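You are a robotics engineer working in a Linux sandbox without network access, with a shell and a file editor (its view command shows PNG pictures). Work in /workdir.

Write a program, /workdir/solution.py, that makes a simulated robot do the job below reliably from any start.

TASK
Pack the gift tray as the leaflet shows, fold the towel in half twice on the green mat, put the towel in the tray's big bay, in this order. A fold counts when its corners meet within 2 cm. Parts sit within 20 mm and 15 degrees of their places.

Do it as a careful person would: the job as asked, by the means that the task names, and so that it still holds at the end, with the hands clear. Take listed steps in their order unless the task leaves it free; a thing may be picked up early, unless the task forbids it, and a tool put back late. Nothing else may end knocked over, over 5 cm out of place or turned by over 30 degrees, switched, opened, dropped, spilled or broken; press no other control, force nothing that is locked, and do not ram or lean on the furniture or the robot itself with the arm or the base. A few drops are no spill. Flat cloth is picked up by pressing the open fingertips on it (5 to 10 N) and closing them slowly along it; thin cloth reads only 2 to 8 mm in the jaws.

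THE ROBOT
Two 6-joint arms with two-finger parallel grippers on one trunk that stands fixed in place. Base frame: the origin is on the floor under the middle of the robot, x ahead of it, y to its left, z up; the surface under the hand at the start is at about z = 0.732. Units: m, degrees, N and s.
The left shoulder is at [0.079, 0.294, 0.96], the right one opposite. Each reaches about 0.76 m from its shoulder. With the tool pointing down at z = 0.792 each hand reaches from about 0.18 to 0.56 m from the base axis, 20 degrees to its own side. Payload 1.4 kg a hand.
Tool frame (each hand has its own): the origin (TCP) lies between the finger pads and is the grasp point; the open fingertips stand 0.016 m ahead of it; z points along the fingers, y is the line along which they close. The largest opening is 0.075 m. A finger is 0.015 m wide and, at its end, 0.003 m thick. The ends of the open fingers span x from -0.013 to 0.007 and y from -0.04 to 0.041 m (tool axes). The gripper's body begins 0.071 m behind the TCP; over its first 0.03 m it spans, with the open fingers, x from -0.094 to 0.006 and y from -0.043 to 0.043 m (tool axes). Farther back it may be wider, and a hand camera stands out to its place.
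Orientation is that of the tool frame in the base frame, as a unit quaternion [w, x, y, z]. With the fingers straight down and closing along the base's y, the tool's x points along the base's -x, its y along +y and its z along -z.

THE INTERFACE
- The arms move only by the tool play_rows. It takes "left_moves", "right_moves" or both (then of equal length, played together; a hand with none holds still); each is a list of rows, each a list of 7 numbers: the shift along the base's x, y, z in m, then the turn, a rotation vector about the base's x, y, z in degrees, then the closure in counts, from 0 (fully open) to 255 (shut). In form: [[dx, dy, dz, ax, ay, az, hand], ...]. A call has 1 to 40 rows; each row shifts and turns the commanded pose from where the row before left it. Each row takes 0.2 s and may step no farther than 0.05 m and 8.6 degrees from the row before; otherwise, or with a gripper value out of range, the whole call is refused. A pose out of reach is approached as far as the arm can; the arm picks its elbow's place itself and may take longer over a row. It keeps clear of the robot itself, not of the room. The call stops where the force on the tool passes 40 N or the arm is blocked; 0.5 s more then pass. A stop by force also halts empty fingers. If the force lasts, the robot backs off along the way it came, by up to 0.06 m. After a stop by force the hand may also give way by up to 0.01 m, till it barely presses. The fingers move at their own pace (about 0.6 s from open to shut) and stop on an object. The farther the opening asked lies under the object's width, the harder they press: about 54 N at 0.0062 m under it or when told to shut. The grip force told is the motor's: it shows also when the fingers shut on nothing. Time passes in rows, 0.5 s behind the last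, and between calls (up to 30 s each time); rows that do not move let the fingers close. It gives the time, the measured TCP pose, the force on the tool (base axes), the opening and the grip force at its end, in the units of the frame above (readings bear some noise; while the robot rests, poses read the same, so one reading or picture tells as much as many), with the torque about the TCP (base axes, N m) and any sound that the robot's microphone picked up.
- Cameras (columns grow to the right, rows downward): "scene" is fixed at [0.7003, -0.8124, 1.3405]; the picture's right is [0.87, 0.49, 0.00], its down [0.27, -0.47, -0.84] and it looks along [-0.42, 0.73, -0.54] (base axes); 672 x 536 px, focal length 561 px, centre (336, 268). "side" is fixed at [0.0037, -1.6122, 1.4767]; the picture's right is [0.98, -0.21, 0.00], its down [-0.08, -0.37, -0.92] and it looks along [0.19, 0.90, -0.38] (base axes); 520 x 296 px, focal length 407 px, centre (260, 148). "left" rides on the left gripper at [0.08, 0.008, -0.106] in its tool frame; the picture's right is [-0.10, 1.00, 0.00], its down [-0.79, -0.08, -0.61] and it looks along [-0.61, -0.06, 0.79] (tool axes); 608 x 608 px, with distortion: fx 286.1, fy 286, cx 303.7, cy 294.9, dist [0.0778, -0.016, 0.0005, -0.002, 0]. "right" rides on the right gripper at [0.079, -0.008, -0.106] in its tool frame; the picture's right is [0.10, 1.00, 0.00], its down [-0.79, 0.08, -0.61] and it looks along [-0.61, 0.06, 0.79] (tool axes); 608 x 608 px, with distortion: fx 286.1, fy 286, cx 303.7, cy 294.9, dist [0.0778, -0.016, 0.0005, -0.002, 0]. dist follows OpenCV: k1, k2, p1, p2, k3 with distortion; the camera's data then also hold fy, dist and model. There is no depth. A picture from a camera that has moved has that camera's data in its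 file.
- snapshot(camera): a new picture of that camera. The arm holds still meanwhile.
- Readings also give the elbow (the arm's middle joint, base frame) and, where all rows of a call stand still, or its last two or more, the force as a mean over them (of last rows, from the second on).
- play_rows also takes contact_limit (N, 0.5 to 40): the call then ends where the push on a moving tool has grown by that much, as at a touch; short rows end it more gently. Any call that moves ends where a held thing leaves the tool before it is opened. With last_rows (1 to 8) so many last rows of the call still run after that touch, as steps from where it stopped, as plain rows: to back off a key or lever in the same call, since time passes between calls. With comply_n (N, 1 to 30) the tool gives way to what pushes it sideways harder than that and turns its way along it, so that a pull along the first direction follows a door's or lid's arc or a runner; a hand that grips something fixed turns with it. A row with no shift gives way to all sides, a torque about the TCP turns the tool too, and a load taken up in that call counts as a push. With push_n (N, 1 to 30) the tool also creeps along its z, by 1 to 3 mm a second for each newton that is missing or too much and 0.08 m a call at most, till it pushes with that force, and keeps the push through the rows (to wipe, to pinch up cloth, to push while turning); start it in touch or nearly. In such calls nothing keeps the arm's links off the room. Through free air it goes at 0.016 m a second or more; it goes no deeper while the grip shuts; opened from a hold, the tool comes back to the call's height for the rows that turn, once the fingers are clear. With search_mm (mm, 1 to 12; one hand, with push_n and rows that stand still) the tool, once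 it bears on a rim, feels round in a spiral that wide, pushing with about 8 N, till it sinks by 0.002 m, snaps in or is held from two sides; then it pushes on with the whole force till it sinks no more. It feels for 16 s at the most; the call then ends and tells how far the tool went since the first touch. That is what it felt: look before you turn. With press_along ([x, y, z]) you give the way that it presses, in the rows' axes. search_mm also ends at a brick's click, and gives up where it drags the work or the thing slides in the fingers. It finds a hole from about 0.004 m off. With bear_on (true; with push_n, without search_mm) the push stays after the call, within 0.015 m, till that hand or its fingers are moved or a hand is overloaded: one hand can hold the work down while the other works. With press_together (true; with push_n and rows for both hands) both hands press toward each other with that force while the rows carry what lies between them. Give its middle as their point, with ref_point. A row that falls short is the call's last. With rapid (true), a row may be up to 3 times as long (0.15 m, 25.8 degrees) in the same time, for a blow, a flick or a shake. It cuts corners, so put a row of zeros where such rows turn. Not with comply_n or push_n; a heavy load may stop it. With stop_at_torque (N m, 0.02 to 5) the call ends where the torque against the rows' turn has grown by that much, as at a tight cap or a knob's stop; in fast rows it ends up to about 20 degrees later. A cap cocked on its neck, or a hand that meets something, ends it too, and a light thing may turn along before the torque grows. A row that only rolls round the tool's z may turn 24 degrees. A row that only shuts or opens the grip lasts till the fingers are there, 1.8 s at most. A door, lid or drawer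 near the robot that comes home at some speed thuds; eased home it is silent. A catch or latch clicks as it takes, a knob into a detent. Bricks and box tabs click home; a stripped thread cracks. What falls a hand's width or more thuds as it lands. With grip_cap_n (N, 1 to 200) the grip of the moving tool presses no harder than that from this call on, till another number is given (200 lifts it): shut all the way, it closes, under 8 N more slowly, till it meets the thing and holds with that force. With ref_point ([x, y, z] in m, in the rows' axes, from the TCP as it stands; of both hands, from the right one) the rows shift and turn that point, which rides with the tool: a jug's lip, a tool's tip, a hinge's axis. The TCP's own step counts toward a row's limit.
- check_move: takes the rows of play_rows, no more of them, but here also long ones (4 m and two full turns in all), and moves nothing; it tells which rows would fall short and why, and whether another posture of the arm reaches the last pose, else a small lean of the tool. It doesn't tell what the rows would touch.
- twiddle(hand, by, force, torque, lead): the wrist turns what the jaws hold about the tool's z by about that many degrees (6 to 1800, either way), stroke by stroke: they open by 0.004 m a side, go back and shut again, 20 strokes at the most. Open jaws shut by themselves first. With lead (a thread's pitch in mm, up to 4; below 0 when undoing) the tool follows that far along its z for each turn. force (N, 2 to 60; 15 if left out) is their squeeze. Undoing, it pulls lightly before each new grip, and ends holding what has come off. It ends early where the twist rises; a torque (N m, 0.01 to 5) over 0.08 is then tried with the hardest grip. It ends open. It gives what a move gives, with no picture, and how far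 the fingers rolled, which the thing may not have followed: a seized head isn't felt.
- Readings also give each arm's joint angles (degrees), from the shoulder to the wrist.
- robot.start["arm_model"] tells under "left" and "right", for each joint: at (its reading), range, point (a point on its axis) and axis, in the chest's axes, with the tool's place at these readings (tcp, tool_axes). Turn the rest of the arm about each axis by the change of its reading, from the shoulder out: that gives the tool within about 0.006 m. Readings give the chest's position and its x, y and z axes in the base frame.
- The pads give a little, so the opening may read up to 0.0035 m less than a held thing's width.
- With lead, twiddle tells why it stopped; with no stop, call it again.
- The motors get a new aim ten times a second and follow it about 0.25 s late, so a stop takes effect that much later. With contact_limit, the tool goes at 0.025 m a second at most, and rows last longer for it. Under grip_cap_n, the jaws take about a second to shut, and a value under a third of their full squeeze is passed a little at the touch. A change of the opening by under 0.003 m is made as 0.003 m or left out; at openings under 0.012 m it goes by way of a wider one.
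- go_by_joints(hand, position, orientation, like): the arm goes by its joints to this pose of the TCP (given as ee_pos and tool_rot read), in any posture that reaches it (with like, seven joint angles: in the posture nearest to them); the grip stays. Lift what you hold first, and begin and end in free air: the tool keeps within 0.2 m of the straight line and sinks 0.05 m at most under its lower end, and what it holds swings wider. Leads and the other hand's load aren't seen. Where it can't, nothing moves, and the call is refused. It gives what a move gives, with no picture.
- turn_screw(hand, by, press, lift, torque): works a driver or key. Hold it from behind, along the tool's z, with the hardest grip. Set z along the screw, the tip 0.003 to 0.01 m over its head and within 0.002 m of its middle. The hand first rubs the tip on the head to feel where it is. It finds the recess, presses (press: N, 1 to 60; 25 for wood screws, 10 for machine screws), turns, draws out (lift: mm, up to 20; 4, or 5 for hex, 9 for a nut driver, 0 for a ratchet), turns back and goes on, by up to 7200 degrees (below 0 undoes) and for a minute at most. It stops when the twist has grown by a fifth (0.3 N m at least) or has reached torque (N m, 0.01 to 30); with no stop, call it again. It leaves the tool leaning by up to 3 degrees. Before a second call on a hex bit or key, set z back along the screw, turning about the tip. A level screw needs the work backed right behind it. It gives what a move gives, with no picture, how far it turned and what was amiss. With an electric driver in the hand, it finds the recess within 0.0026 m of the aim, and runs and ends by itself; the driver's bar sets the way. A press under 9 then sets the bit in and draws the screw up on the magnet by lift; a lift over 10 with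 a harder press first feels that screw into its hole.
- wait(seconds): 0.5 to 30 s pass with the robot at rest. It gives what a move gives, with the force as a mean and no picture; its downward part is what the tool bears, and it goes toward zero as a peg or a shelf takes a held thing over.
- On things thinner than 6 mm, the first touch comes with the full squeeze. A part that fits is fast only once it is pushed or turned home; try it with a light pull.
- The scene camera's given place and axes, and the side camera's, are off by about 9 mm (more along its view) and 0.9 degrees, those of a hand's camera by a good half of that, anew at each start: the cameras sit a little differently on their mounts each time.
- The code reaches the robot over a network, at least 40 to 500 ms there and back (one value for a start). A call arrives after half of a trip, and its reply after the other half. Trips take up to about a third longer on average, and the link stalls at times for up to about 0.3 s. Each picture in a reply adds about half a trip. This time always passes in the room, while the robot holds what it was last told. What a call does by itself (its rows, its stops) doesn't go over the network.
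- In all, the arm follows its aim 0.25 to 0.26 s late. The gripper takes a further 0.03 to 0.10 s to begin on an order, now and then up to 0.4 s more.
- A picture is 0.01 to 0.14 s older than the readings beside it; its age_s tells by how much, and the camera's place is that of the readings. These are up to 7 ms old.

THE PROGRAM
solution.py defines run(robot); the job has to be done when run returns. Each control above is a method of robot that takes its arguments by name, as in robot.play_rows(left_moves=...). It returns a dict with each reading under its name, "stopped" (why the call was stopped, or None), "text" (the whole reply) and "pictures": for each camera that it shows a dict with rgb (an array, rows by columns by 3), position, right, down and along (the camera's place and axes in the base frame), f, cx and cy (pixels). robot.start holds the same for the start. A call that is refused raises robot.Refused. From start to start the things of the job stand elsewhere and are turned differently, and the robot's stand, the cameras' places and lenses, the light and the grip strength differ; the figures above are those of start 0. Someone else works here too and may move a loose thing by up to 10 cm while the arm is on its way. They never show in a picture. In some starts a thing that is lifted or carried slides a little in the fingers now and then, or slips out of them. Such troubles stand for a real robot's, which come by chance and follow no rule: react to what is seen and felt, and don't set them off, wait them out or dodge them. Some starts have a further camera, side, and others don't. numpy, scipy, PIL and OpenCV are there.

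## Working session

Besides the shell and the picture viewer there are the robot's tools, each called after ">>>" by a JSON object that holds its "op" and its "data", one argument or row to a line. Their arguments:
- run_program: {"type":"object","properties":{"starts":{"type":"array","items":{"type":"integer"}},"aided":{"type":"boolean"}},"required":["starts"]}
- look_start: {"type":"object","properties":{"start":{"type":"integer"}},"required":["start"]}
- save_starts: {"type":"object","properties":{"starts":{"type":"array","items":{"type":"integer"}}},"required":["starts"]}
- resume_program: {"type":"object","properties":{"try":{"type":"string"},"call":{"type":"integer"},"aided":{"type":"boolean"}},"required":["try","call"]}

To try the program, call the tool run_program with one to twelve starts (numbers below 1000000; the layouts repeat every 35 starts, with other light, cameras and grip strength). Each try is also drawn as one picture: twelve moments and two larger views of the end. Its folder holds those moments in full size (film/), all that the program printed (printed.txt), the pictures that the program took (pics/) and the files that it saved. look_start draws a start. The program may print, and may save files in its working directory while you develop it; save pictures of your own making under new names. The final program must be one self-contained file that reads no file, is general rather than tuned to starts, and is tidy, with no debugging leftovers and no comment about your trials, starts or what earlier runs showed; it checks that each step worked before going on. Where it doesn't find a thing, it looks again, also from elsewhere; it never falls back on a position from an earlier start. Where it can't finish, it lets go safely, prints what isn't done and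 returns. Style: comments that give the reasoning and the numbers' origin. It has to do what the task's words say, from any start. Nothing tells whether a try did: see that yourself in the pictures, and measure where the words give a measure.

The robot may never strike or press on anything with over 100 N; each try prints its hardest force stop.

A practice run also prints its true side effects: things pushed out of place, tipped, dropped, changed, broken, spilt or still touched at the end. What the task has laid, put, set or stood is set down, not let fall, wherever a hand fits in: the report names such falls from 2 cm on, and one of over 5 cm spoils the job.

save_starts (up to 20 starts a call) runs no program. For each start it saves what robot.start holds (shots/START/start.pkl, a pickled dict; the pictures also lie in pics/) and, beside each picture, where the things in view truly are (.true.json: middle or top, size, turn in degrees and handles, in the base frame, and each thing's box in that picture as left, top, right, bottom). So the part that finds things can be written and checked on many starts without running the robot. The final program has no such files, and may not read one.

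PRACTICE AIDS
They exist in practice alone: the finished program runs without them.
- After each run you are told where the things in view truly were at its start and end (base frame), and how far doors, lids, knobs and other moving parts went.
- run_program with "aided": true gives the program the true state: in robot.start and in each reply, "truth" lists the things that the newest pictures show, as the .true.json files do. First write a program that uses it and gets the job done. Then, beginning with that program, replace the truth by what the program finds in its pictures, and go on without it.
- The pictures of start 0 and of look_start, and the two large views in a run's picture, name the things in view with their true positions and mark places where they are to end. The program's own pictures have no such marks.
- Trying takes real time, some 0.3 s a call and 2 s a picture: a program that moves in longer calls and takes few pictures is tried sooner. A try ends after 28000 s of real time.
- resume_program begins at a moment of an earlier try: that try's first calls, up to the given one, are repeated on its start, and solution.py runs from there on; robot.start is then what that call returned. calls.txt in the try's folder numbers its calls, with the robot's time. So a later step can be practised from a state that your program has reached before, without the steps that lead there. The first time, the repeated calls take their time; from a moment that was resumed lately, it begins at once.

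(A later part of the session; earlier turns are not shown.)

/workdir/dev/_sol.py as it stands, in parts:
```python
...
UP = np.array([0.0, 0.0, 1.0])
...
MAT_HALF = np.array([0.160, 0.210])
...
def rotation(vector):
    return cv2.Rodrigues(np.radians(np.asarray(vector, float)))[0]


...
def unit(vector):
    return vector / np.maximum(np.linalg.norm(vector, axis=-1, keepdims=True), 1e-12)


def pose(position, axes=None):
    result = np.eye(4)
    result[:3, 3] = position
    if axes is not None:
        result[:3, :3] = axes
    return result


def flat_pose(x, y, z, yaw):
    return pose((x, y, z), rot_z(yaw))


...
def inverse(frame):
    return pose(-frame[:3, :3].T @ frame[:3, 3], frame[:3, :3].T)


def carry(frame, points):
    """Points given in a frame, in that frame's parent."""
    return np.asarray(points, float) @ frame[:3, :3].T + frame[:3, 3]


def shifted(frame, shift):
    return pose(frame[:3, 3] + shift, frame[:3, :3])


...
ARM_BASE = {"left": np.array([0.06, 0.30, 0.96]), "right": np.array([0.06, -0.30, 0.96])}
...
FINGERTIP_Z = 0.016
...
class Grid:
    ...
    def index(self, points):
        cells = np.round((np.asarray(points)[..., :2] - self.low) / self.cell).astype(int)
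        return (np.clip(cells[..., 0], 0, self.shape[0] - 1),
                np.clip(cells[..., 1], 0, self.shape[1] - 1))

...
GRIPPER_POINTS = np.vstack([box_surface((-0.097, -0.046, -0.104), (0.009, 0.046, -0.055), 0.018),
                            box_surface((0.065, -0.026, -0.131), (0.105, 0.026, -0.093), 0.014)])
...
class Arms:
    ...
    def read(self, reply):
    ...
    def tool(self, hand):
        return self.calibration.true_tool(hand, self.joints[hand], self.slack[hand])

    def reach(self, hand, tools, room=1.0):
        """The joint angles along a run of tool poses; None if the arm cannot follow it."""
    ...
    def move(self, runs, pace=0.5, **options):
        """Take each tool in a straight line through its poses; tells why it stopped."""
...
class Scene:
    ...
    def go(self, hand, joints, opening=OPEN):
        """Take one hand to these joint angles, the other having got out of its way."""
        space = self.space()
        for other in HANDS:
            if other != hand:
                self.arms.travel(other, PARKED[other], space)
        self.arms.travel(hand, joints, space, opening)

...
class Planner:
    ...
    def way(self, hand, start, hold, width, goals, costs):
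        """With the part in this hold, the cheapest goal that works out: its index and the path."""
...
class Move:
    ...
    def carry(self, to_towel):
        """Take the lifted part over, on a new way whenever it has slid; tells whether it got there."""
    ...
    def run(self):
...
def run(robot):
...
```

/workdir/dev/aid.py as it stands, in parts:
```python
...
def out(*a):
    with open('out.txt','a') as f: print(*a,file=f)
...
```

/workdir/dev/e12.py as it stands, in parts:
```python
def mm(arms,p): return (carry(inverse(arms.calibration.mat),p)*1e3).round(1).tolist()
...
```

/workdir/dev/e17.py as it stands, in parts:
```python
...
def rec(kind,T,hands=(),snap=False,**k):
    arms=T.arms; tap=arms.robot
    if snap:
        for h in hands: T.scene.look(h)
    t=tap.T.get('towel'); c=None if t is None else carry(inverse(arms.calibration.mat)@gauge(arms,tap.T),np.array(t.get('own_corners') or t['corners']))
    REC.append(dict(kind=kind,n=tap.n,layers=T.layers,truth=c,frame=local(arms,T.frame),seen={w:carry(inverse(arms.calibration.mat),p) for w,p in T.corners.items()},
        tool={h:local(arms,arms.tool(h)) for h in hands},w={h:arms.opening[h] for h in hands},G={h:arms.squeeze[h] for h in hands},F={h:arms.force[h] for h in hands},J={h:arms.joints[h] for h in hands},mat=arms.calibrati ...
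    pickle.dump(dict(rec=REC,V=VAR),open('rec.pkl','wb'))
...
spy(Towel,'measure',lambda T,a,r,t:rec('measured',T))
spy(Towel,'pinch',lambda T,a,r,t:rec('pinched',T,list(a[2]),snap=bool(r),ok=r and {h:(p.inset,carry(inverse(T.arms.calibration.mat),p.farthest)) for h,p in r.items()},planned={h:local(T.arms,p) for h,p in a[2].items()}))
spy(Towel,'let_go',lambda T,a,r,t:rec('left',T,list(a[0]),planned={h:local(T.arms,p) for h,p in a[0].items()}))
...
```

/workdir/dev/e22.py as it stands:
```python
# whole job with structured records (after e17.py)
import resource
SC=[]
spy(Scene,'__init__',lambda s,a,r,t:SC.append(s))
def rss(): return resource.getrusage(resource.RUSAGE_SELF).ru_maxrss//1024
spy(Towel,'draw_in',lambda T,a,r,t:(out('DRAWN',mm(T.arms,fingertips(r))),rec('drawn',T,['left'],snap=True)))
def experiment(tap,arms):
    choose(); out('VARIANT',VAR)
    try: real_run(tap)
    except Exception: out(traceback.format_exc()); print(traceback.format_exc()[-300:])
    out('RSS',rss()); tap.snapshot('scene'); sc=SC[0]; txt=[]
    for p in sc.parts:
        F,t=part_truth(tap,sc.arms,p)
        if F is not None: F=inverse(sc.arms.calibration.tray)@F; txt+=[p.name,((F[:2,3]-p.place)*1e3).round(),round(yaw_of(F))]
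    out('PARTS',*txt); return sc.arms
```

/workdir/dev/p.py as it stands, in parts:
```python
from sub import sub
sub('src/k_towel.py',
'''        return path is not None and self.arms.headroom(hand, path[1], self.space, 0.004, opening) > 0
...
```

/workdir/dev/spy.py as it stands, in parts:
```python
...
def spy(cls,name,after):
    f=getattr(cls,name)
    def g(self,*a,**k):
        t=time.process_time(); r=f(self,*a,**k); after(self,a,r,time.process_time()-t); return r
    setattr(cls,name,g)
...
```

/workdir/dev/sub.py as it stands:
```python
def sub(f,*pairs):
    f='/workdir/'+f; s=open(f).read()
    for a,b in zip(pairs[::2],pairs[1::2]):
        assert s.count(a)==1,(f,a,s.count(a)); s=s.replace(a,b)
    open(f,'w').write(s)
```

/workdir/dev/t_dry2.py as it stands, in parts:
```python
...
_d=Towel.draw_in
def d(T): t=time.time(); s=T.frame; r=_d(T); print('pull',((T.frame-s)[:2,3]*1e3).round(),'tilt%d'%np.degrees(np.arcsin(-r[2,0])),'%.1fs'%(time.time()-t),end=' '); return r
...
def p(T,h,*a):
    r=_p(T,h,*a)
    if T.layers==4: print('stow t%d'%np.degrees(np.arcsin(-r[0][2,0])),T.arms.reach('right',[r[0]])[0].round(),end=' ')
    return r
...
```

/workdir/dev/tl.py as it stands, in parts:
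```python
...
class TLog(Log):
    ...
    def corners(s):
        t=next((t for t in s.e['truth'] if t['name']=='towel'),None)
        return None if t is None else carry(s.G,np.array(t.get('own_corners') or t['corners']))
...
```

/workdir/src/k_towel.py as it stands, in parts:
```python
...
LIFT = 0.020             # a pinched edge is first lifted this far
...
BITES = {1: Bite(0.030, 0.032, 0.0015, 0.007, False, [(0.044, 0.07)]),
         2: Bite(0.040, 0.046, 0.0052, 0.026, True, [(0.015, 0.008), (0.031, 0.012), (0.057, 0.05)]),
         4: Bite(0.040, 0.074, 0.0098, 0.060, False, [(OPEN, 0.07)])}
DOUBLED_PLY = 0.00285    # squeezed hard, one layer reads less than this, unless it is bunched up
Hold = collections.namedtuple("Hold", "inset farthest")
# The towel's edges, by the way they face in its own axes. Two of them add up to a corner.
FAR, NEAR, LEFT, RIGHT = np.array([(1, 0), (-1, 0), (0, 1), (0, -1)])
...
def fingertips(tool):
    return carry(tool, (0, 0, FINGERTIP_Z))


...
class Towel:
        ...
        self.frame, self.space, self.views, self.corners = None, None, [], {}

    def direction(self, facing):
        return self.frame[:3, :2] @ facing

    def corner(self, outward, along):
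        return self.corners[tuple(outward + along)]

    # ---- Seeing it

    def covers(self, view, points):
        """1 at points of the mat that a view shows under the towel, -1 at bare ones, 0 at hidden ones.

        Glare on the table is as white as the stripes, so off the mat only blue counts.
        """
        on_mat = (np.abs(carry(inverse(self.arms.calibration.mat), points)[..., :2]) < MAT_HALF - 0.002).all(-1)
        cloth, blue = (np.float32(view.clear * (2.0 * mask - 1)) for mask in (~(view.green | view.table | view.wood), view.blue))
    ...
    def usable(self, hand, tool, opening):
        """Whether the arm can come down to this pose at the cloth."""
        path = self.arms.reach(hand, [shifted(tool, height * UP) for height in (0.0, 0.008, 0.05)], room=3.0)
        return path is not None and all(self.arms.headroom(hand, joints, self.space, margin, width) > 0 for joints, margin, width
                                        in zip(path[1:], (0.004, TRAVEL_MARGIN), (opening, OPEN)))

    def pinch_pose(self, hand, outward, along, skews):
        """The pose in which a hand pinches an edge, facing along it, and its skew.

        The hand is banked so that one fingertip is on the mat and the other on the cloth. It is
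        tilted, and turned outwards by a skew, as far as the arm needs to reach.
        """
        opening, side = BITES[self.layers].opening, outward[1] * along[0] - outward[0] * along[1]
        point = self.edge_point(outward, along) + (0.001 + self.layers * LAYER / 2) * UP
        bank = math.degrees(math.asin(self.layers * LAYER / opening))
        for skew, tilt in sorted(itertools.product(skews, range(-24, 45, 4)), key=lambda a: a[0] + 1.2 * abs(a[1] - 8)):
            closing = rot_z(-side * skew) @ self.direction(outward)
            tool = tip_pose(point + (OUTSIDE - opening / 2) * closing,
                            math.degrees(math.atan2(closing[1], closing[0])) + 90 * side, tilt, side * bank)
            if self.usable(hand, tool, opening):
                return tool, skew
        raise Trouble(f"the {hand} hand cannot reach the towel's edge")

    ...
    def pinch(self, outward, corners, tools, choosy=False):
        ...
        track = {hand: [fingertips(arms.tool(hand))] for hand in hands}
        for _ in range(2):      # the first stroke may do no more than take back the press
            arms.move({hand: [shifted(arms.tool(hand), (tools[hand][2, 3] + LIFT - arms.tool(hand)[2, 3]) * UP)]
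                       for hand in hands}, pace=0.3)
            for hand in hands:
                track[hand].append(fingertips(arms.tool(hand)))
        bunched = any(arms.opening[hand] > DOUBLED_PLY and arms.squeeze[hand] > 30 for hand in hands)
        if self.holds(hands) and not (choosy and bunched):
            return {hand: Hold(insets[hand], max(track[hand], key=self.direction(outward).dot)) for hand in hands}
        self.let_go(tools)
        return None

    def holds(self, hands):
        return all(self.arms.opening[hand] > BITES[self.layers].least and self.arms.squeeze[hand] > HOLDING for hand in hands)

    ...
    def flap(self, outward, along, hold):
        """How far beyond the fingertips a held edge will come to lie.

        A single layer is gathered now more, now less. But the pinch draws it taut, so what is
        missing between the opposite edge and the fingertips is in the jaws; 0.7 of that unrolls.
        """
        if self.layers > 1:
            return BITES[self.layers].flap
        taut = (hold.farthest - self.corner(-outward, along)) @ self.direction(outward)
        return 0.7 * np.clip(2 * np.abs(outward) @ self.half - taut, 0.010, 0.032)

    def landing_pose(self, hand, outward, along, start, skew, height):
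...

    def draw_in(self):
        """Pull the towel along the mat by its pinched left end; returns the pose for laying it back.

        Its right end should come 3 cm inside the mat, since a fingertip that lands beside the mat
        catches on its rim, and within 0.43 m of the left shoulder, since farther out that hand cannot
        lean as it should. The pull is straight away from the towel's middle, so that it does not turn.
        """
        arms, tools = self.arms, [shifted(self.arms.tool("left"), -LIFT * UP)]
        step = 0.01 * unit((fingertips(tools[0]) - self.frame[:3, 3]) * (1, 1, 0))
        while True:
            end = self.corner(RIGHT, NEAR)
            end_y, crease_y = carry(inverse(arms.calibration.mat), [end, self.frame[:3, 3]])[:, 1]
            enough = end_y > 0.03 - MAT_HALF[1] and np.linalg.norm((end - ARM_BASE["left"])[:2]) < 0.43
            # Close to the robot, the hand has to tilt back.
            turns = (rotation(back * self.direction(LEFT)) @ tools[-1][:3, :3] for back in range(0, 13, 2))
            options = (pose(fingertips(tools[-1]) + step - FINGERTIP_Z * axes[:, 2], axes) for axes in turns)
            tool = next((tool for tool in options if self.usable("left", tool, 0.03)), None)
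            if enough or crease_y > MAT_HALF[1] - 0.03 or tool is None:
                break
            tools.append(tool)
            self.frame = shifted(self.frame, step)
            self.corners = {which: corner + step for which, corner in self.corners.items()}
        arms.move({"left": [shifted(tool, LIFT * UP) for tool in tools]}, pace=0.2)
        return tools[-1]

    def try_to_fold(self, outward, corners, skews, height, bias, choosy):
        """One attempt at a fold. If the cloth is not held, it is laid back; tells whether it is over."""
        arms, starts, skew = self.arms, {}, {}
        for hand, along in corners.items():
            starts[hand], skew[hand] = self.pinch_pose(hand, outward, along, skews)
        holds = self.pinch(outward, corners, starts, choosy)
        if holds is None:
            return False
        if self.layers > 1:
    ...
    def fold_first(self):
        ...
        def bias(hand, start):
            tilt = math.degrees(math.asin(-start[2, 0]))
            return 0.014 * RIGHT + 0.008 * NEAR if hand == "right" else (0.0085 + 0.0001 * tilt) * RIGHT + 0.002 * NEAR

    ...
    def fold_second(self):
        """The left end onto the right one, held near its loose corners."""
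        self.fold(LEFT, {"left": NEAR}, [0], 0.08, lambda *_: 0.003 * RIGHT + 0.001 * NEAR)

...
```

```bash
cd /workdir/dev; cat t_dry2.py; grep -n "def space" -A16 ../src/h_scene.py; for r in 037_start105 039_start140 039_start143; do grep -A3 "^VARIANT" ../runs/$r/out.txt | head -1; grep "landing_pose left" ../runs/$r/out.txt | head -2; done; diff <(grep -n "def usable" -A8 ../runs/039_start140/solution.py | cut -d- -f2-) <(grep -n "def usable" -A8 ../runs/041_start0/solution.py| cut -d- -f2-)
```

```text
from t_dry import *
Scene.look=lambda s,h:None; Towel.find_edge=lambda *a:None; Towel.update_corner=lambda *a:None; Towel.left_behind=lambda *a:False; Towel.check_stowed=lambda s:None
def measure(T):
    T.space=T.scene.space()
    if T.layers==1: T.frame=T.arms.calibration.mat@flat_pose(-.003,-.003,0,3.5)
    T.corners={w:carry(T.frame,np.r_[w*T.half,0]) for w in CORNERS}
Towel.measure=measure
_d=Towel.draw_in
def d(T): t=time.time(); s=T.frame; r=_d(T); print('pull',((T.frame-s)[:2,3]*1e3).round(),'tilt%d'%np.degrees(np.arcsin(-r[2,0])),'%.1fs'%(time.time()-t),end=' '); return r
Towel.draw_in=d
_l=Towel.landing_pose
def l(T,h,*a):
    e=_l(T,h,*a)
    if T.layers>1: print('b%d t%d J%d'%(np.degrees(np.arcsin(-e[2,1]*np.sign(e[1,1]))),np.degrees(np.arcsin(-e[2,0])),T.arms.reach('left',[e])[0][2]),end=' ')
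    return e
Towel.landing_pose=l
_p=Towel.pinch_pose
def p(T,h,*a):
    r=_p(T,h,*a)
    if T.layers==4: print('stow t%d'%np.degrees(np.arcsin(-r[0][2,0])),T.arms.reach('right',[r[0]])[0].round(),end=' ')
    return r
Towel.pinch_pose=p
for s in map(int,sys.argv[1:]):
    sc,_=dry(s,[]); T=Towel(sc); t=time.time(); print(s,(sc.arms.calibration.mat[:2,3]*1e3).round(),end=' ')
    try: T.fold_first(); T.fold_second(); T.stow(); withdraw(sc); print('ok',sc.arms.robot.calls,'%.0fs'%(time.time()-t))
    except Trouble as e: print(e)
35:    def space(self, without=None):
36-        parts = [corners for part in self.others(without) for corners in part.solids()]
37-        return Space(self.fixtures() + parts + self.surroundings + ROBOT_SOLIDS)
38-
39-    def backdrop(self, without=None):
40-        """What the cameras see around a part, from back to front."""
41-        calibration = self.arms.calibration
42-        solids = [Solid(carry(calibration.mat, TABLE_CLOUD), "table")]
43-        solids += [Solid(carry(calibration.mat, MAT_CLOUD), "mat", "cloth")]
44-        solids += [Solid(points, "mat", "cloth", "stripe") for points in self.stripes]
45-        solids += [Solid(carry(calibration.tray, cloud), "wood") for cloud in TRAY_CLOUDS]
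46-        solids += [Solid(corners) for corners in self.surroundings[::2]]     # leaflet, neighbours: any colour
47-        for part in self.others(without):
48-            solids += [Solid(corners, colour) for corners, (colour, _) in zip(part.solids(), part.pieces)]
49-        return solids
50-
51-    def in_tray(self, frame):
landing_pose left [-135.2, 148.7, 10.7] z [-0.57 -0.13 -0.81] y [ 0.82 -0.06 -0.57] 
landing_pose left [-113.3, 149.5, 10.7] z [ 0.   -0.14 -0.99] y [1.   0.03 0.  ] 
landing_pose left [-135.7, 148.7, 10.7] z [-0.5  -0.13 -0.86] y [ 0.87 -0.05 -0.5 ] 
landing_pose left [-117.6, 143.8, 10.7] z [-0.08 -0.14 -0.99] y [ 1.    0.01 -0.09] 
landing_pose left [-135.9, 148.8, 10.7] z [-0.57 -0.13 -0.81] y [ 0.82 -0.06 -0.57] 
landing_pose left [-129.5, 149.0, 10.7] z [-0.26 -0.14 -0.96] y [ 0.97 -0.01 -0.26] 
1c1
< 2258:    def usable(self, hand, tool, opening):
---
> 2261:    def usable(self, hand, tool, opening):
```

```bash
cd /workdir/dev; python3 - <<'E'
from sub import sub
sub('src/k_towel.py',
'''DOUBLED_PLY = 0.00285 ''','''DOUBLED_PLY = 0.00275 ''',
'''Hold = collections.namedtuple("Hold", "inset farthest")''','''Hold = collections.namedtuple("Hold", "inset track")      # the track: where the fingertips have been''',
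'''    def corner(self, outward, along):
        return self.corners[tuple(outward + along)]
''','''    def corner(self, outward, along):
        return self.corners[tuple(outward + along)]

    def slide(self, shift):
        """Reckon with the towel lying that much elsewhere; the pictures of it no longer hold."""
        self.frame, self.views = shifted(self.frame, shift), []
        self.corners = {which: corner + shift for which, corner in self.corners.items()}
''',
'''            if self.usable(hand, tool, opening):
                return tool, skew
''','''            # To press, the arm aims 2 cm deeper, but it will not aim its camera into its own platform.
            x, _, z = carry(tool, GRIPPER_POINTS).T
            if np.all((x > 0.153) | (z > 0.87)) and self.usable(hand, tool, opening):
                return tool, skew
''',
'''{hand: Hold(insets[hand], max(track[hand], key=self.direction(outward).dot)) for hand in hands}''','''{hand: Hold(insets[hand], track[hand]) for hand in hands}''',
'''        missing between the opposite edge and the fingertips is in the jaws; 0.7 of that unrolls.
        """
        if self.layers > 1:
            return BITES[self.layers].flap
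        taut = (hold.farthest - self.corner(-outward, along)) @ self.direction(outward)
        return 0.7 * np.clip(2 * np.abs(outward) @ self.half - taut, 0.010, 0.032)
''','''        missing between the opposite edge and the fingertips is in the jaws. What is more than the
        usual centimetre unrolls almost wholly.
        """
        taut = np.max((hold.track - self.corner(-outward, along)) @ self.direction(outward))
        extra = np.clip(2 * np.abs(outward) @ self.half - taut - 0.010, 0, 0.022)
        return BITES[self.layers].flap + (0.9 * extra if self.layers == 1 else 0)
''',
'''    def draw_in(self):
        """Pull the towel along the mat by its pinched left end; returns the pose for laying it back.
''','''    def draw_out(self, corners, starts, skew):
        """Pull the towel along the mat by its pinched far edge; returns the poses for laying it back.

        Only from x = 0.25 m on does the robot's platform let the hands lean over the near edge.
        """
        missing = 0.25 - min(corner[0] for corner in self.corners.values())
        if missing < 0.015:
            return starts
        self.slide(missing * self.direction(FAR))
        tools = {hand: self.pinch_pose(hand, FAR, along, range(skew[hand], 50, 5))[0] for hand, along in corners.items()}
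        self.arms.move({hand: [shifted(tool, LIFT * UP)] for hand, tool in tools.items()}, pace=0.2)
        return tools

    def draw_in(self):
        """Pull the towel along the mat by its pinched left end; returns the pose for laying it back.
''',
'''            self.frame = shifted(self.frame, step)
            self.corners = {which: corner + step for which, corner in self.corners.items()}
''','''            self.slide(step)
''',
'''        if self.layers > 1:
            starts["left"] = self.draw_in()
''','''        starts = self.draw_out(corners, starts, skew) if self.layers == 1 else {"left": self.draw_in()}
        for hand, hold in holds.items():
            hold.track.append(fingertips(arms.tool(hand)))
''',
'''(0.0085 + 0.0001 * tilt) * RIGHT + 0.002 * NEAR''','''(0.0075 + 0.0001 * tilt) * RIGHT''',
'''0.003 * RIGHT + 0.001 * NEAR''','''0.003 * RIGHT + 0.005 * NEAR''')
sub('dev/e17.py','''(p.inset,carry(inverse(T.arms.calibration.mat),p.farthest))''','''(p.inset,carry(inverse(T.arms.calibration.mat),max(p.track,key=lambda q:q[0])))''')
sub('dev/e22.py','''def experiment''','''spy(Towel,'draw_out',lambda T,a,r,t:r is a[1] or (out('DRAWN OUT',[mm(T.arms,fingertips(x)) for x in r.values()]),rec('drawn',T,list(r),snap=True)))
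def experiment''')
sub('dev/t_dry2.py','''    if T.layers>1: print('b%d''','''    if 1: print(h[0]+'b%d''','''np.degrees(np.arcsin(-e[2,1]*np.sign(e[1,1])))''','''np.degrees(np.arcsin(-e[2,1]*np.sign(e[1,1]) if T.layers>1 else e[0,2]))''',"T.arms.reach('left',[e])","T.arms.reach(h,[e])",
'''    if T.layers==4:''','''    if T.layers<4: print('P'+h[0],'t%d s%d'%(np.degrees(np.arcsin(-r[0][2,0])),r[1]),end=' ')
    if T.layers==4:''',"flat_pose(-.003,-.003,0,3.5)","flat_pose(-.003+float(os.environ.get('DX',0)),-.003,0,3.5)")
E
nproc; for s in "0 34 11 3" "1 2 12 18 7" "26 5 21 19 23"; do python3 t_dry2.py $s > /tmp/d_${s// /_}.txt 2>&1 & done; wait; cat /tmp/d_0_34* /tmp/d_1_2* /tmp/d_26_5* | cut -c1-260
```

```text
2
0 [345. -65.] Pr t8 s0 Pl t8 s0 Pr t8 s0 Pl t8 s0 Pr t8 s0 Pl t8 s0 Pr t8 s0 Pl t8 s0 Pr t32 s25 Pl t36 s0 rb14 t8 J159 lb15 t8 J136 Pl t8 s0 pull [-36. 176.] tilt-2 0.0s lb-14 t0 J57 stow t0 [ 39.  33. 119.  21.  81.  36.] ok 114 3s
34 [345. -15.] Pr t8 s0 Pl t8 s0 Pr t8 s0 Pl t8 s0 Pr t8 s0 Pl t8 s0 Pr t8 s0 Pl t8 s0 Pr t28 s25 Pl t8 s0 rb14 t8 J152 lb15 t8 J146 Pl t8 s0 pull [-26. 127.] tilt-2 0.0s lb-14 t8 J62 stow t4 [ 40.  32. 120.  18.  83.  36.] ok 114 3s
11 [345.  35.] Pr t8 s0 Pl t8 s0 Pr t8 s0 Pl t8 s0 Pr t8 s0 Pl t8 s0 Pr t8 s0 Pl t8 s0 the right hand cannot reach the towel's edge
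3 [345. 135.] Pr t12 s0 Pl t8 s0 Pr t12 s0 Pl t8 s0 Pr t12 s0 Pl t8 s0 Pr t12 s0 Pl t8 s0 the right hand cannot reach the towel's edge
1 [395. -65.] Pr t8 s0 Pl t8 s0 Pr t8 s0 Pl t8 s0 Pr t8 s0 Pl t8 s0 Pr t8 s0 Pl t8 s0 rb14 t8 J159 lb15 t8 J136 Pl t8 s0 pull [-36. 176.] tilt-2 0.0s lb-14 t0 J55 stow t0 [ 39.  33. 120.  21.  81.  36.] ok 113 2s
2 [395. -15.] Pr t28 s25 Pl t8 s0 Pr t28 s25 Pl t8 s0 Pr t28 s25 Pl t8 s0 Pr t28 s25 Pl t8 s0 rb9 t8 J156 lb15 t8 J146 Pl t8 s0 pull [-28. 137.] tilt-2 0.1s lb-14 t4 J62 stow t4 [ 41.  33. 120.  18.  84.  37.] ok 113 3s
12 [395. 135.] Pr t36 s0 Pl t8 s0 Pr t36 s0 Pl t8 s0 Pr t36 s0 Pl t8 s0 Pr t36 s0 Pl t8 s0 rb14 t8 J124 lb15 t8 J166 Pl t8 s0 pull [-6. 29.] tilt3 0.0s lb-14 t8 J77 stow t8 [ 45.  37. 111.  19.  87.  41.] ok 113 2s
18 [445. -65.] Pr t24 s20 Pl t28 s5 Pr t24 s20 Pl t28 s5 Pr t24 s20 Pl t28 s5 Pr t24 s20 Pl t28 s5 rb10 t8 J150 lb14 t8 J130 Pl t8 s0 pull [-40. 196.] tilt7 0.0s lb-14 t8 J59 stow t8 [ 39.  36. 114.  18.  86.  35.] ok 113 2s
7 [445. -15.] Pr t32 s15 Pl t28 s0 Pr t32 s15 Pl t28 s0 Pr t32 s15 Pl t28 s0 Pr t32 s15 Pl t28 s0 rb11 t8 J145 lb15 t8 J138 Pl t8 s0 pull [-33. 157.] tilt7 0.0s lb-14 t8 J62 stow t8 [ 40.  38. 110.  20.  86.  36.] ok 113 2s
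26 [445.  35.] Pr t36 s15 Pl t20 s0 Pr t36 s15 Pl t20 s0 Pr t36 s15 Pl t20 s0 Pr t36 s15 Pl t20 s0 rb11 t8 J139 lb15 t8 J146 Pl t8 s0 pull [-25. 117.] tilt7 0.0s lb-14 t8 J64 stow t8 [ 40.  40. 106.  22.  86.  36.] ok 113 2s
5 [445.  85.] Pr t36 s20 Pl t16 s0 Pr t36 s20 Pl t16 s0 Pr t36 s20 Pl t16 s0 Pr t36 s20 Pl t16 s0 rb10 t8 J131 lb15 t8 J152 Pl t8 s0 pull [-15.  68.] tilt7 0.0s lb-14 t8 J61 stow t8 [ 39.  41. 103.  23.  86.  35.] ok 113 2s
21 [495. -15.] Pr t44 s30 Pl t39 s15 Pr t44 s30 Pl t39 s15 Pr t44 s30 Pl t39 s15 Pr t44 s30 Pl t39 s15 rb8 t8 J134 lb13 t8 J131 Pl t8 s0 pull [-39. 186.] tilt7 0.1s lb-14 t8 J59 stow t8 [39. 46. 93. 28. 86. 35.] ok 113 2s
19 [495.  35.] Pr t44 s30 Pl t36 s20 Pr t44 s30 Pl t36 s20 Pr t44 s30 Pl t36 s20 Pr t44 s30 Pl t36 s20 rb8 t8 J129 lb12 t8 J138 Pl t8 s0 pull [-31. 147.] tilt7 0.0s lb-14 t8 J61 stow t8 [39. 49. 89. 30. 86. 36.] ok 113 2s
23 [495.  85.] Pr t44 s30 Pl t32 s25 Pr t44 s30 Pl t32 s25 Pr t44 s30 Pl t32 s25 Pr t44 s30 Pl t32 s25 rb8 t8 J122 lb11 t8 J143 Pl t8 s0 pull [-23. 108.] tilt7 0.0s lb-14 t8 J62 stow t8 [40. 51. 84. 32. 86. 36.] ok 113 2s
```

```bash
cd /workdir; sed -n 1,34p src/h_scene.py; grep -n "surroundings" src/*.py | cut -c1-200; grep -n "LEAFLET\|leaflet" src/*.py | cut -c1-220; cat dev/t_dry.py | head -40
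```

```text
# ---------------------------------------------------------------------------------------------
# Keeping track of the parts
# ---------------------------------------------------------------------------------------------

Match = collections.namedtuple("Match", "score pose quality seen")
# How far (m, degrees) a part may plausibly be from where it is expected, along and about x, y, z.
STANDING = (0.02, 0.02, 0, 0, 0, 20)
LEANING = (0.02, 0.02, 0.01, 15, 15, 20)
IN_JAWS = (0.008, 0.001, 0.008, 1.5, 8, 1.5)      # in tool axes: it slides and turns between the pads
GOOD_MATCH = 0.2         # mean evidence under a silhouette: about 0.3 to 1 on the part, under 0 beside it
SAFE_Z = 0.835           # with the TCP this high, the fingertips clear the tallest part
SIGHT_LINE = rot_y(-15)[:, 2]       # in tool axes: from the camera, well clear of the fingertips


class Scene:
    """Where things are, and how to look at them."""

    def __init__(self, arms):
        self.arms = arms
        self.parts = make_parts()
        self.surroundings, self.stripes = [], []

    def fixtures(self):
        calibration = self.arms.calibration
        solids = [carry(calibration.tray, corners) for corners in TRAY_SOLIDS]
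        solids.append(carry(calibration.mat, box_corners((*-MAT_HALF, -0.002), (*MAT_HALF, 0))))
        solids.append(carry(calibration.mat, box_corners((*-TOWEL_HALF, 0), (*TOWEL_HALF, TOWEL_Z - MAT_Z))))
        return solids

    def others(self, part):
        return [other for other in self.parts if other is not part and other.pose is not None]

src/f_survey.py:69:def find_surroundings(views, calibration):
src/g_sight.py:82:        # A colour that is neither's, as of a side lit by its surroundings, counts hardly at all.
src/h_scene.py:23:        self.surroundings, self.stripes = [], []
src/h_scene.py:37:        return Space(self.fixtures() + parts + self.surroundings + ROBOT_SOLIDS)
src/h_scene.py:46:        solids += [Solid(corners) for corners in self.surroundings[::2]]     # leaflet, neighbours: any colour
src/h_scene.py:247:        self.surroundings = find_surroundings(views, calibration)
src/c_parts.py:4:# The parts: shapes (mm), grips, and their places as the leaflet shows them
src/c_parts.py:62:    that leave the part looking as the leaflet shows it, `topples` the ways it may fall over.
src/c_parts.py:132:    """The parts in the leaflet's order. The tray's x points from the slides' heels to their toes."""
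src/f_survey.py:9:LEAFLET_HALF = np.array([0.0965, 0.210])      # its footprint; it leans back and is 0.265 high
src/f_survey.py:10:LEAFLET = np.array([(x, y, z) for y in (-0.222, 0.222)       # with 12 mm to spare all round
src/f_survey.py:70:    """The tall things next to the work, as convex solids: the leaflet, and the wall on the left.
src/f_survey.py:79:    # The leaflet faces the robot. What lies behind its ridge is hidden anyway and tells nothing.
src/f_survey.py:80:    evidence = np.where(seen, -1.0, beyond_mat & (local[..., 0] < MAT_HALF[0] + LEAFLET_HALF[0] * 2.5))
src/f_survey.py:81:    x, y, yaw = find_rectangle(evidence, LEAFLET_HALF, np.arange(-30, 31, 1.5))
src/f_survey.py:82:    leaflet = carry(flat_pose(x, y, TABLE_Z, yaw), LEAFLET)
src/f_survey.py:89:    return [leaflet, wall, carry(calibration.tray, NEIGHBOURS)]
src/h_scene.py:46:        solids += [Solid(corners) for corners in self.surroundings[::2]]     # leaflet, neighbours: any colour
src/i_plan.py:28:        """The poses in the tray that look as the leaflet shows the part, with their costs.
src/i_plan.py:92:        # Swinging first takes the hand away from the wall; swinging last, from the leaflet.
# kinematic dry run of an experiment file: no physics, no pictures
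from t_plan import *
import sol
class Kin:
    Refused=KeyError
    def __init__(s,arms): s.arms=arms; s.j=dict(arms.joints); s.w={h:.075 for h in HANDS}; s.T={}; s.log=[{}]; s.rows=0; s.calls=0
    def play_rows(s,**k):
        s.calls+=1
        for h in HANDS:
            for r in k.get(h+'_moves',[]):
                assert np.linalg.norm(r[:3])<=.05 and np.linalg.norm(r[3:6])<=8.6,r
                t=arm_chain(h,s.j[h])[0]; t=pose(t[:3,3]+r[:3],rotation(r[3:6])@t[:3,:3]); s.j[h]=solve_arm(h,t); s.w[h]=max(.075*(1-r[6]/255),.01); s.rows+=1
        r=dict(stopped=None)
        for h in HANDS: r.update({h+'_joint angles':np.insert(s.j[h],2,0),h+'_gripper_width':s.w[h],h+'_grasp_force':50,h+'_contact_force':[0,0,0]})
        return r
def dry(s,files):
    sc=setup(s); arms=sc.arms; c=arms.calibration; arms.robot=Kin(arms)
    for p in sc.parts: p.pose=c.tray@flat_pose(*p.place,0,p.turns[0])
    G=sol.__dict__
    return sc,G
if __name__=='__main__':
    G=sol.__dict__
    for f in ('aid.py','spy.py','e12.py',sys.argv[1]): exec(open(f).read(),G)
    G['out']=lambda *a:print(*a) if not str(a[0]).startswith(('pinch_pose','RESULT')) else 0
    Arms.picture=lambda s,h:None; Scene.look=lambda s,h:None; Towel.measure=lambda s:None; Towel.find_edge=lambda *a:None
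    for s in map(int,sys.argv[2:]):
        sc,_=dry(s,[]); c=sc.arms.calibration; T=Towel(sc); T.layers=4; T.half=T.half/2
        for final,lean in ((False,30),(True,15)):
            T.frame=c.mat@flat_pose(-.06,-.10,0,2); T.corners={w:carry(T.frame,np.r_[w*T.half,0]) for w in CORNERS}
            G['cycle'](T,dict(bank=36,inset=.03,opening=.074,follow=.5),final,lean); T.views=[]
        print()
```

View /workdir/start0/pics/000_scene.png

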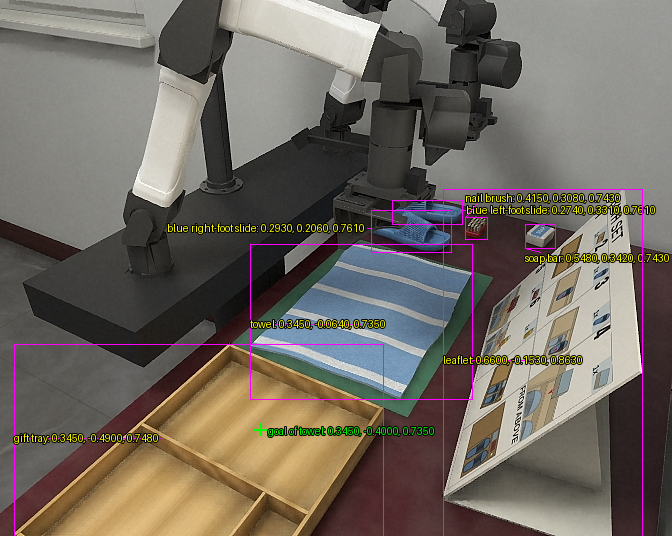

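```bash
cd /workdir/dev; python3 - <<'E'
import re
p='/workdir/src/k_towel.py'; s=open(p).read()
a=s.index('    def draw_out(self'); b=s.index('    def try_to_fold(')
new='''    def lies_well(self):
        """Whether the towel lies where the edge that is to be folded onto is easy to work at.

        The robot's platform lets the hands lean over the near edge only from x = 0.25 m on. The
        right end should be 3 cm inside the mat, since a fingertip that lands beside the mat catches
        on its rim, and within 0.43 m of the left shoulder, since farther out that hand cannot lean.
        """
        if self.layers == 1:
            return min(corner[0] for corner in self.corners.values()) > 0.245
        end = self.corner(RIGHT, NEAR)
        end_y, crease_y = carry(inverse(self.arms.calibration.mat), [end, self.frame[:3, 3]])[:, 1]
        return crease_y > MAT_HALF[1] - 0.03 or (
            end_y > 0.03 - MAT_HALF[1] and np.linalg.norm((end - ARM_BASE["left"])[:2]) < 0.43)

    def draw(self, outward, starts):
        """Pull the pinched towel along the mat till it lies well, as far as the hands can go.

        The pull is straight away from the towel's middle, so that it does not turn. The hands may
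        tilt on the way, to keep clear of the robot. Returns the poses for laying the edge back.
        """
        def step_on(hand, tool):
            tilts = (rotation(tilt * self.direction(outward)) for tilt in sorted(range(12, -13, -2), key=abs))
            options = (pose(fingertips(tool) + step - FINGERTIP_Z * axes[:, 2], axes) for axes in (tilt @ tool[:3, :3] for tilt in tilts))
            return next((option for option in options if self.usable(hand, option, 0.03)), None)

        runs = {hand: [shifted(self.arms.tool(hand), -LIFT * UP)] for hand in starts}
        step = 0.01 * unit((np.mean([fingertips(run[0]) for run in runs.values()], 0) - self.frame[:3, 3]) * (1, 1, 0))
        while not self.lies_well():
            tools = {hand: step_on(hand, run[-1]) for hand, run in runs.items()}
            if any(tool is None for tool in tools.values()):
                break
            starts, runs = tools, {hand: runs[hand] + [tool] for hand, tool in tools.items()}
            self.frame = shifted(self.frame, step)
            self.corners = {which: corner + step for which, corner in self.corners.items()}
        if min(map(len, runs.values())) > 1:
            self.arms.move({hand: [shifted(tool, LIFT * UP) for tool in run] for hand, run in runs.items()}, pace=0.2)
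        return starts

'''
s=s[:a]+new+s[b:]
a=s.index('    def slide(self'); b=s.index('    # ---- Seeing it')
s=s[:a]+s[b:]
s=s.replace('''starts = self.draw_out(corners, starts, skew) if self.layers == 1 else {"left": self.draw_in()}''','''starts = self.draw(outward, starts)''')
open(p,'w').write(s)
p='/workdir/dev/e22.py'; s=open(p).read()
s='\n'.join(l for l in s.split('\n') if 'draw_out' not in l and 'draw_in' not in l)
s=s.replace('def experiment','''spy(Towel,'draw',lambda T,a,r,t:r is a[1] or (out('DRAWN',T.layers,[(mm(T.arms,fingertips(a[1][h]))[:2],mm(T.arms,fingertips(r[h]))[:2]) for h in r]),rec('drawn',T,list(r),snap=True)))
def experiment''')
open(p,'w').write(s)
p='/workdir/dev/t_dry2.py'; s=open(p).read()
s=s.replace('Towel.draw_in','Towel.draw').replace("def d(T): t=time.time(); s=T.frame; r=_d(T);","def d(T,*a): t=time.time(); s=T.frame; r=_d(T,*a);").replace("'tilt%d'%np.degrees(np.arcsin(-r[2,0]))","['tilt%d'%np.degrees(np.arcsin(-q[2,0])) for q in r.values()]")
s=s.replace("Towel.measure=measure","Towel.measure=measure; sol.DOUBLED_PLY=1")
open(p,'w').write(s)
E
for s in "0 8 34 11 3 33 1 2 12" "18 7 26 5 21 19 23"; do python3 t_dry2.py $s > /tmp/d_${s// /_}.txt 2>&1 & done; wait; cat /tmp/d_0_8* /tmp/d_18* | cut -c1-260; for dx in 0.02 0.04; do echo DX $dx; DX=$dx python3 t_dry2.py $(seq 0 34) | grep -v " ok " | cut -c1-200; done
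```

```text
0 [345. -65.] Pr t8 s0 Pl t8 s0 pull [10.  1.] ['tilt7', 'tilt13'] 0.0s rb0 t8 J153 lb-14 t8 J123 Pl t-8 s0 pull [-40. 165.] ['tilt-22'] 0.0s lb-14 t0 J62 stow t-16 [ 38.  38. 116.  33.  72.  35.] ok 66 1s
8 [345. -65.] Pr t8 s0 Pl t8 s0 pull [0. 0.] ['tilt8', 'tilt8'] 0.0s rb-5 t8 J150 lb-39 t8 J102 Pl t-12 s0 pull [-37. 156.] ['tilt-24'] 0.0s lb-14 t0 J59 stow t-20 [ 36.  40. 116.  36.  70.  33.] ok 65 2s
34 [345. -15.] Pr t8 s0 Pl t8 s0 pull [30.  2.] ['tilt7', 'tilt7'] 0.0s rb14 t8 J156 lb0 t8 J139 Pl t-4 s0 pull [-30. 126.] ['tilt-8'] 0.0s lb-14 t0 J61 stow t0 [ 41.  31. 123.  20.  81.  38.] ok 66 1s
11 [345.  35.] Pr t8 s0 Pl t8 s0 pull [0. 0.] ['tilt8', 'tilt8'] 0.0s rb-5 t8 J137 lb-39 t8 J116 Pl t-12 s0 pull [-16.  68.] ['tilt-16'] 0.0s lb-14 t0 J60 stow t-8 [ 39.  34. 121.  26.  76.  36.] ok 65 2s
3 [345. 135.] Pr t12 s0 Pl t8 s0 pull [20.  2.] ['tilt19', 'tilt7'] 0.0s rb9 t8 J124 lb-4 t8 J153 Pl t-4 s0 pull [-7. 29.] ['tilt-4'] 0.0s lb-14 t0 J78 stow t0 [ 46.  38. 110.  25.  82.  43.] ok 66 1s
33 [345. 135.] Pr t12 s0 Pl t8 s0 pull [30.  2.] ['tilt25', 'tilt7'] 0.0s rb14 t8 J126 lb0 t8 J156 Pl t-4 s0 pull [-5. 19.] ['tilt-4'] 0.0s lb-14 t8 J78 stow t4 [ 44.  36. 112.  21.  84.  41.] ok 66 1s
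1 [395. -65.] Pr t8 s0 Pl t8 s0 pull [0. 0.] ['tilt8', 'tilt8'] 0.0s rb14 t8 J159 lb15 t8 J136 Pl t8 s0 pull [-36. 176.] ['tilt-2'] 0.0s lb-14 t0 J55 stow t0 [ 39.  33. 120.  21.  81.  36.] ok 65 1s
2 [395. -15.] Pr t28 s25 Pl t8 s0 pull [0. 0.] ['tilt28', 'tilt8'] 0.0s rb9 t8 J156 lb15 t8 J146 Pl t8 s0 pull [-28. 137.] ['tilt-2'] 0.0s lb-14 t4 J62 stow t4 [ 41.  33. 120.  18.  84.  37.] ok 65 1s
12 [395. 135.] Pr t36 s0 Pl t8 s0 pull [0. 0.] ['tilt36', 'tilt8'] 0.0s rb14 t8 J124 lb15 t8 J166 Pl t8 s0 pull [-6. 29.] ['tilt3'] 0.0s lb-14 t8 J77 stow t8 [ 45.  37. 111.  19.  87.  41.] ok 65 1s
18 [445. -65.] Pr t24 s20 Pl t28 s5 pull [0. 0.] ['tilt24', 'tilt28'] 0.0s rb10 t8 J150 lb14 t8 J130 Pl t8 s0 pull [-40. 196.] ['tilt7'] 0.0s lb-14 t8 J59 stow t8 [ 39.  36. 114.  18.  86.  35.] ok 65 1s
7 [445. -15.] Pr t32 s15 Pl t28 s0 pull [0. 0.] ['tilt32', 'tilt28'] 0.0s rb11 t8 J145 lb15 t8 J138 Pl t8 s0 pull [-33. 157.] ['tilt7'] 0.0s lb-14 t8 J62 stow t8 [ 40.  38. 110.  20.  86.  36.] ok 65 1s
26 [445.  35.] Pr t36 s15 Pl t20 s0 pull [0. 0.] ['tilt36', 'tilt20'] 0.0s rb11 t8 J139 lb15 t8 J146 Pl t8 s0 pull [-25. 117.] ['tilt7'] 0.0s lb-14 t8 J64 stow t8 [ 40.  40. 106.  22.  86.  36.] ok 65 1s
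5 [445.  85.] Pr t36 s20 Pl t16 s0 pull [0. 0.] ['tilt36', 'tilt16'] 0.0s rb10 t8 J131 lb15 t8 J152 Pl t8 s0 pull [-15.  68.] ['tilt7'] 0.0s lb-14 t8 J61 stow t8 [ 39.  41. 103.  23.  86.  35.] ok 65 1s
21 [495. -15.] Pr t44 s30 Pl t39 s15 pull [0. 0.] ['tilt44', 'tilt39'] 0.0s rb8 t8 J134 lb13 t8 J131 Pl t8 s0 pull [-39. 186.] ['tilt7'] 0.0s lb-14 t8 J59 stow t8 [39. 46. 93. 28. 86. 35.] ok 65 1s
19 [495.  35.] Pr t44 s30 Pl t36 s20 pull [0. 0.] ['tilt44', 'tilt36'] 0.0s rb8 t8 J129 lb12 t8 J138 Pl t8 s0 pull [-31. 147.] ['tilt7'] 0.0s lb-14 t8 J61 stow t8 [39. 49. 89. 30. 86. 36.] ok 65 1s
23 [495.  85.] Pr t44 s30 Pl t32 s25 pull [0. 0.] ['tilt44', 'tilt32'] 0.0s rb8 t8 J122 lb11 t8 J143 Pl t8 s0 pull [-23. 108.] ['tilt7'] 0.0s lb-14 t8 J62 stow t8 [40. 51. 84. 32. 86. 36.] ok 65 1s
DX 0.02
2 [395. -15.] the right hand cannot reach the towel's edge
32 [395. -15.] the right hand cannot reach the towel's edge
DX 0.04
2 [395. -15.] the right hand cannot reach the towel's edge
6 [395. -15.] the right hand cannot reach the towel's edge
8 [345. -65.] the right hand cannot reach the towel's edge
11 [345.  35.] the right hand cannot reach the towel's edge
16 [395. -15.] the right hand cannot reach the towel's edge
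19 [495.  35.] the right hand cannot reach the towel's edge
21 [495. -15.] the right hand cannot reach the towel's edge
23 [495.  85.] the right hand cannot reach the towel's edge
32 [395. -15.] the right hand cannot reach the towel's edge
```

```bash
cd /workdir/dev; python3 - <<'E'
from sub import sub
sub('src/k_towel.py',
'''        The pull is straight away from the towel's middle, so that it does not turn. The hands may
        tilt on the way, to keep clear of the robot. Returns the poses for laying the edge back.
        """
        def step_on(hand, tool):
            tilts = (rotation(tilt * self.direction(outward)) for tilt in sorted(range(12, -13, -2), key=abs))
            options = (pose(fingertips(tool) + step - FINGERTIP_Z * axes[:, 2], axes) for axes in (tilt @ tool[:3, :3] for tilt in tilts))
            return next((option for option in options if self.usable(hand, option, 0.03)), None)
''','''        The pull is straight away from the towel's middle, so that it does not turn. The hands may
        lean away from the robot or the leaflet on the way. Returns the poses for laying the edge back.
        """
        def step_on(hand, tool):
            leans = sorted(itertools.product(range(-10, 11, 2), range(-6, 7, 2), [0]), key=np.linalg.norm)
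            turned = (rotation(lean) @ tool[:3, :3] for lean in leans)
            options = (pose(fingertips(tool) + step - FINGERTIP_Z * axes[:, 2], axes) for axes in turned)
            return next((option for option in options if self.usable(hand, option, 0.03)), None)
''',
'''def draw(self, outward, starts):''','''def draw(self, starts):''','self.draw(outward, starts)','self.draw(starts)',
'''What is more than the
        usual centimetre unrolls almost wholly.''','''What is more than the
        usual centimetre unrolls with the flap.''','(0.9 * extra if self.layers == 1 else 0)','(extra if self.layers == 1 else 0)')
sub('dev/e22.py',"r is a[1] or","r is a[0] or","fingertips(a[1][h])","fingertips(a[0][h])")
sub('dev/t_dry2.py',"['tilt%d'%np.degrees(np.arcsin(-q[2,0])) for q in r.values()]","['t%d b%d'%(np.degrees(np.arcsin(-q[2,0])),np.degrees(np.arcsin(q[2,1]))) for q in r.values()]")
E
for s in "0 8 34 11 3 33 1 2 12" "18 7 26 5 21 19 23"; do python3 t_dry2.py $s > /tmp/d_${s// /_}.txt 2>&1 & done; wait; cat /tmp/d_0_8* /tmp/d_18* | cut -c1-260
```

```text
0 [345. -65.] Pr t8 s0 Pl t8 s0 pull [50.  4.] ['t9 b-4', 't6 b8'] 0.1s rb14 t8 J159 lb15 t8 J136 Pl t8 s0 pull [-36. 176.] ['t-2 b-7'] 0.0s lb-14 t0 J57 stow t0 [ 40.  33. 119.  21.  81.  37.] ok 66 1s
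8 [345. -65.] Pr t8 s0 Pl t8 s0 pull [30.  2.] ['t7 b-1', 't7 b-5'] 0.1s rb14 t8 J163 lb0 t8 J130 Pl t-4 s0 pull [-39. 165.] ['t-12 b-7'] 0.0s lb-14 t0 J58 stow t-8 [ 38.  34. 119.  27.  76.  35.] ok 66 1s
34 [345. -15.] Pr t8 s0 Pl t8 s0 pull [50.  4.] ['t7 b0', 't7 b-5'] 0.0s rb14 t8 J152 lb15 t8 J147 Pl t8 s0 pull [-26. 127.] ['t-2 b-7'] 0.0s lb-14 t8 J63 stow t4 [ 40.  32. 120.  18.  83.  36.] ok 66 1s
11 [345.  35.] Pr t8 s0 Pl t8 s0 pull [20.  2.] ['t7 b0', 't7 b-5'] 0.1s rb9 t8 J145 lb-4 t8 J145 Pl t-4 s0 pull [-19.  78.] ['t-8 b-7'] 0.0s lb-14 t0 J61 stow t0 [ 41.  32. 122.  20.  81.  38.] ok 66 1s
3 [345. 135.] Pr t12 s0 Pl t8 s0 pull [40.  3.] ['t13 b-2', 't7 b-5'] 0.1s rb14 t8 J124 lb10 t8 J163 Pl t0 s0 pull [-5. 19.] ['t-2 b-7'] 0.0s lb-14 t8 J76 stow t8 [ 45.  35. 114.  18.  87.  41.] ok 66 1s
33 [345. 135.] Pr t12 s0 Pl t8 s0 pull [50.  4.] ['t12 b-4', 't7 b-5'] 0.0s rb14 t8 J123 lb15 t8 J166 Pl t8 s0 pull [-4. 20.] ['t5 b-8'] 0.0s lb-14 t8 J74 stow t8 [ 44.  37. 112.  19.  87.  40.] ok 66 1s
1 [395. -65.] Pr t8 s0 Pl t8 s0 pull [0. 0.] ['t8 b5', 't8 b-5'] 0.0s rb14 t8 J159 lb15 t8 J136 Pl t8 s0 pull [-36. 176.] ['t-2 b-7'] 0.0s lb-14 t0 J55 stow t0 [ 39.  33. 120.  21.  81.  36.] ok 65 1s
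2 [395. -15.] Pr t28 s25 Pl t8 s0 pull [0. 0.] ['t28 b5', 't8 b-5'] 0.0s rb9 t8 J156 lb15 t8 J146 Pl t8 s0 pull [-28. 137.] ['t-2 b-7'] 0.0s lb-14 t4 J62 stow t4 [ 41.  33. 120.  18.  84.  37.] ok 65 1s
12 [395. 135.] Pr t36 s0 Pl t8 s0 pull [0. 0.] ['t36 b4', 't8 b-5'] 0.0s rb14 t8 J124 lb15 t8 J166 Pl t8 s0 pull [-6. 29.] ['t3 b-8'] 0.0s lb-14 t8 J77 stow t8 [ 45.  37. 111.  19.  87.  41.] ok 65 1s
18 [445. -65.] Pr t24 s20 Pl t28 s5 pull [0. 0.] ['t24 b5', 't28 b-5'] 0.0s rb10 t8 J150 lb14 t8 J130 Pl t8 s0 pull [-40. 196.] ['t7 b-8'] 0.0s lb-14 t8 J59 stow t8 [ 39.  36. 114.  18.  86.  35.] ok 65 1s
7 [445. -15.] Pr t32 s15 Pl t28 s0 pull [0. 0.] ['t32 b5', 't28 b-5'] 0.0s rb11 t8 J145 lb15 t8 J138 Pl t8 s0 pull [-33. 157.] ['t7 b-8'] 0.0s lb-14 t8 J62 stow t8 [ 40.  38. 110.  20.  86.  36.] ok 65 1s
26 [445.  35.] Pr t36 s15 Pl t20 s0 pull [0. 0.] ['t36 b4', 't20 b-5'] 0.0s rb11 t8 J139 lb15 t8 J146 Pl t8 s0 pull [-25. 117.] ['t7 b-8'] 0.0s lb-14 t8 J64 stow t8 [ 40.  40. 106.  22.  86.  36.] ok 65 1s
5 [445.  85.] Pr t36 s20 Pl t16 s0 pull [0. 0.] ['t36 b4', 't16 b-5'] 0.0s rb10 t8 J131 lb15 t8 J152 Pl t8 s0 pull [-15.  68.] ['t7 b-8'] 0.0s lb-14 t8 J61 stow t8 [ 39.  41. 103.  23.  86.  35.] ok 65 1s
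21 [495. -15.] Pr t44 s30 Pl t39 s15 pull [0. 0.] ['t44 b4', 't39 b-4'] 0.0s rb8 t8 J134 lb13 t8 J131 Pl t8 s0 pull [-39. 186.] ['t7 b-8'] 0.0s lb-14 t8 J59 stow t8 [39. 46. 93. 28. 86. 35.] ok 65 1s
19 [495.  35.] Pr t44 s30 Pl t36 s20 pull [0. 0.] ['t44 b4', 't36 b-4'] 0.0s rb8 t8 J129 lb12 t8 J138 Pl t8 s0 pull [-31. 147.] ['t7 b-8'] 0.0s lb-14 t8 J61 stow t8 [39. 49. 89. 30. 86. 36.] ok 65 1s
23 [495.  85.] Pr t44 s30 Pl t32 s25 pull [0. 0.] ['t44 b4', 't32 b-5'] 0.0s rb8 t8 J122 lb11 t8 J143 Pl t8 s0 pull [-23. 108.] ['t7 b-8'] 0.0s lb-14 t8 J62 stow t8 [40. 51. 84. 32. 86. 36.] ok 65 1s
```

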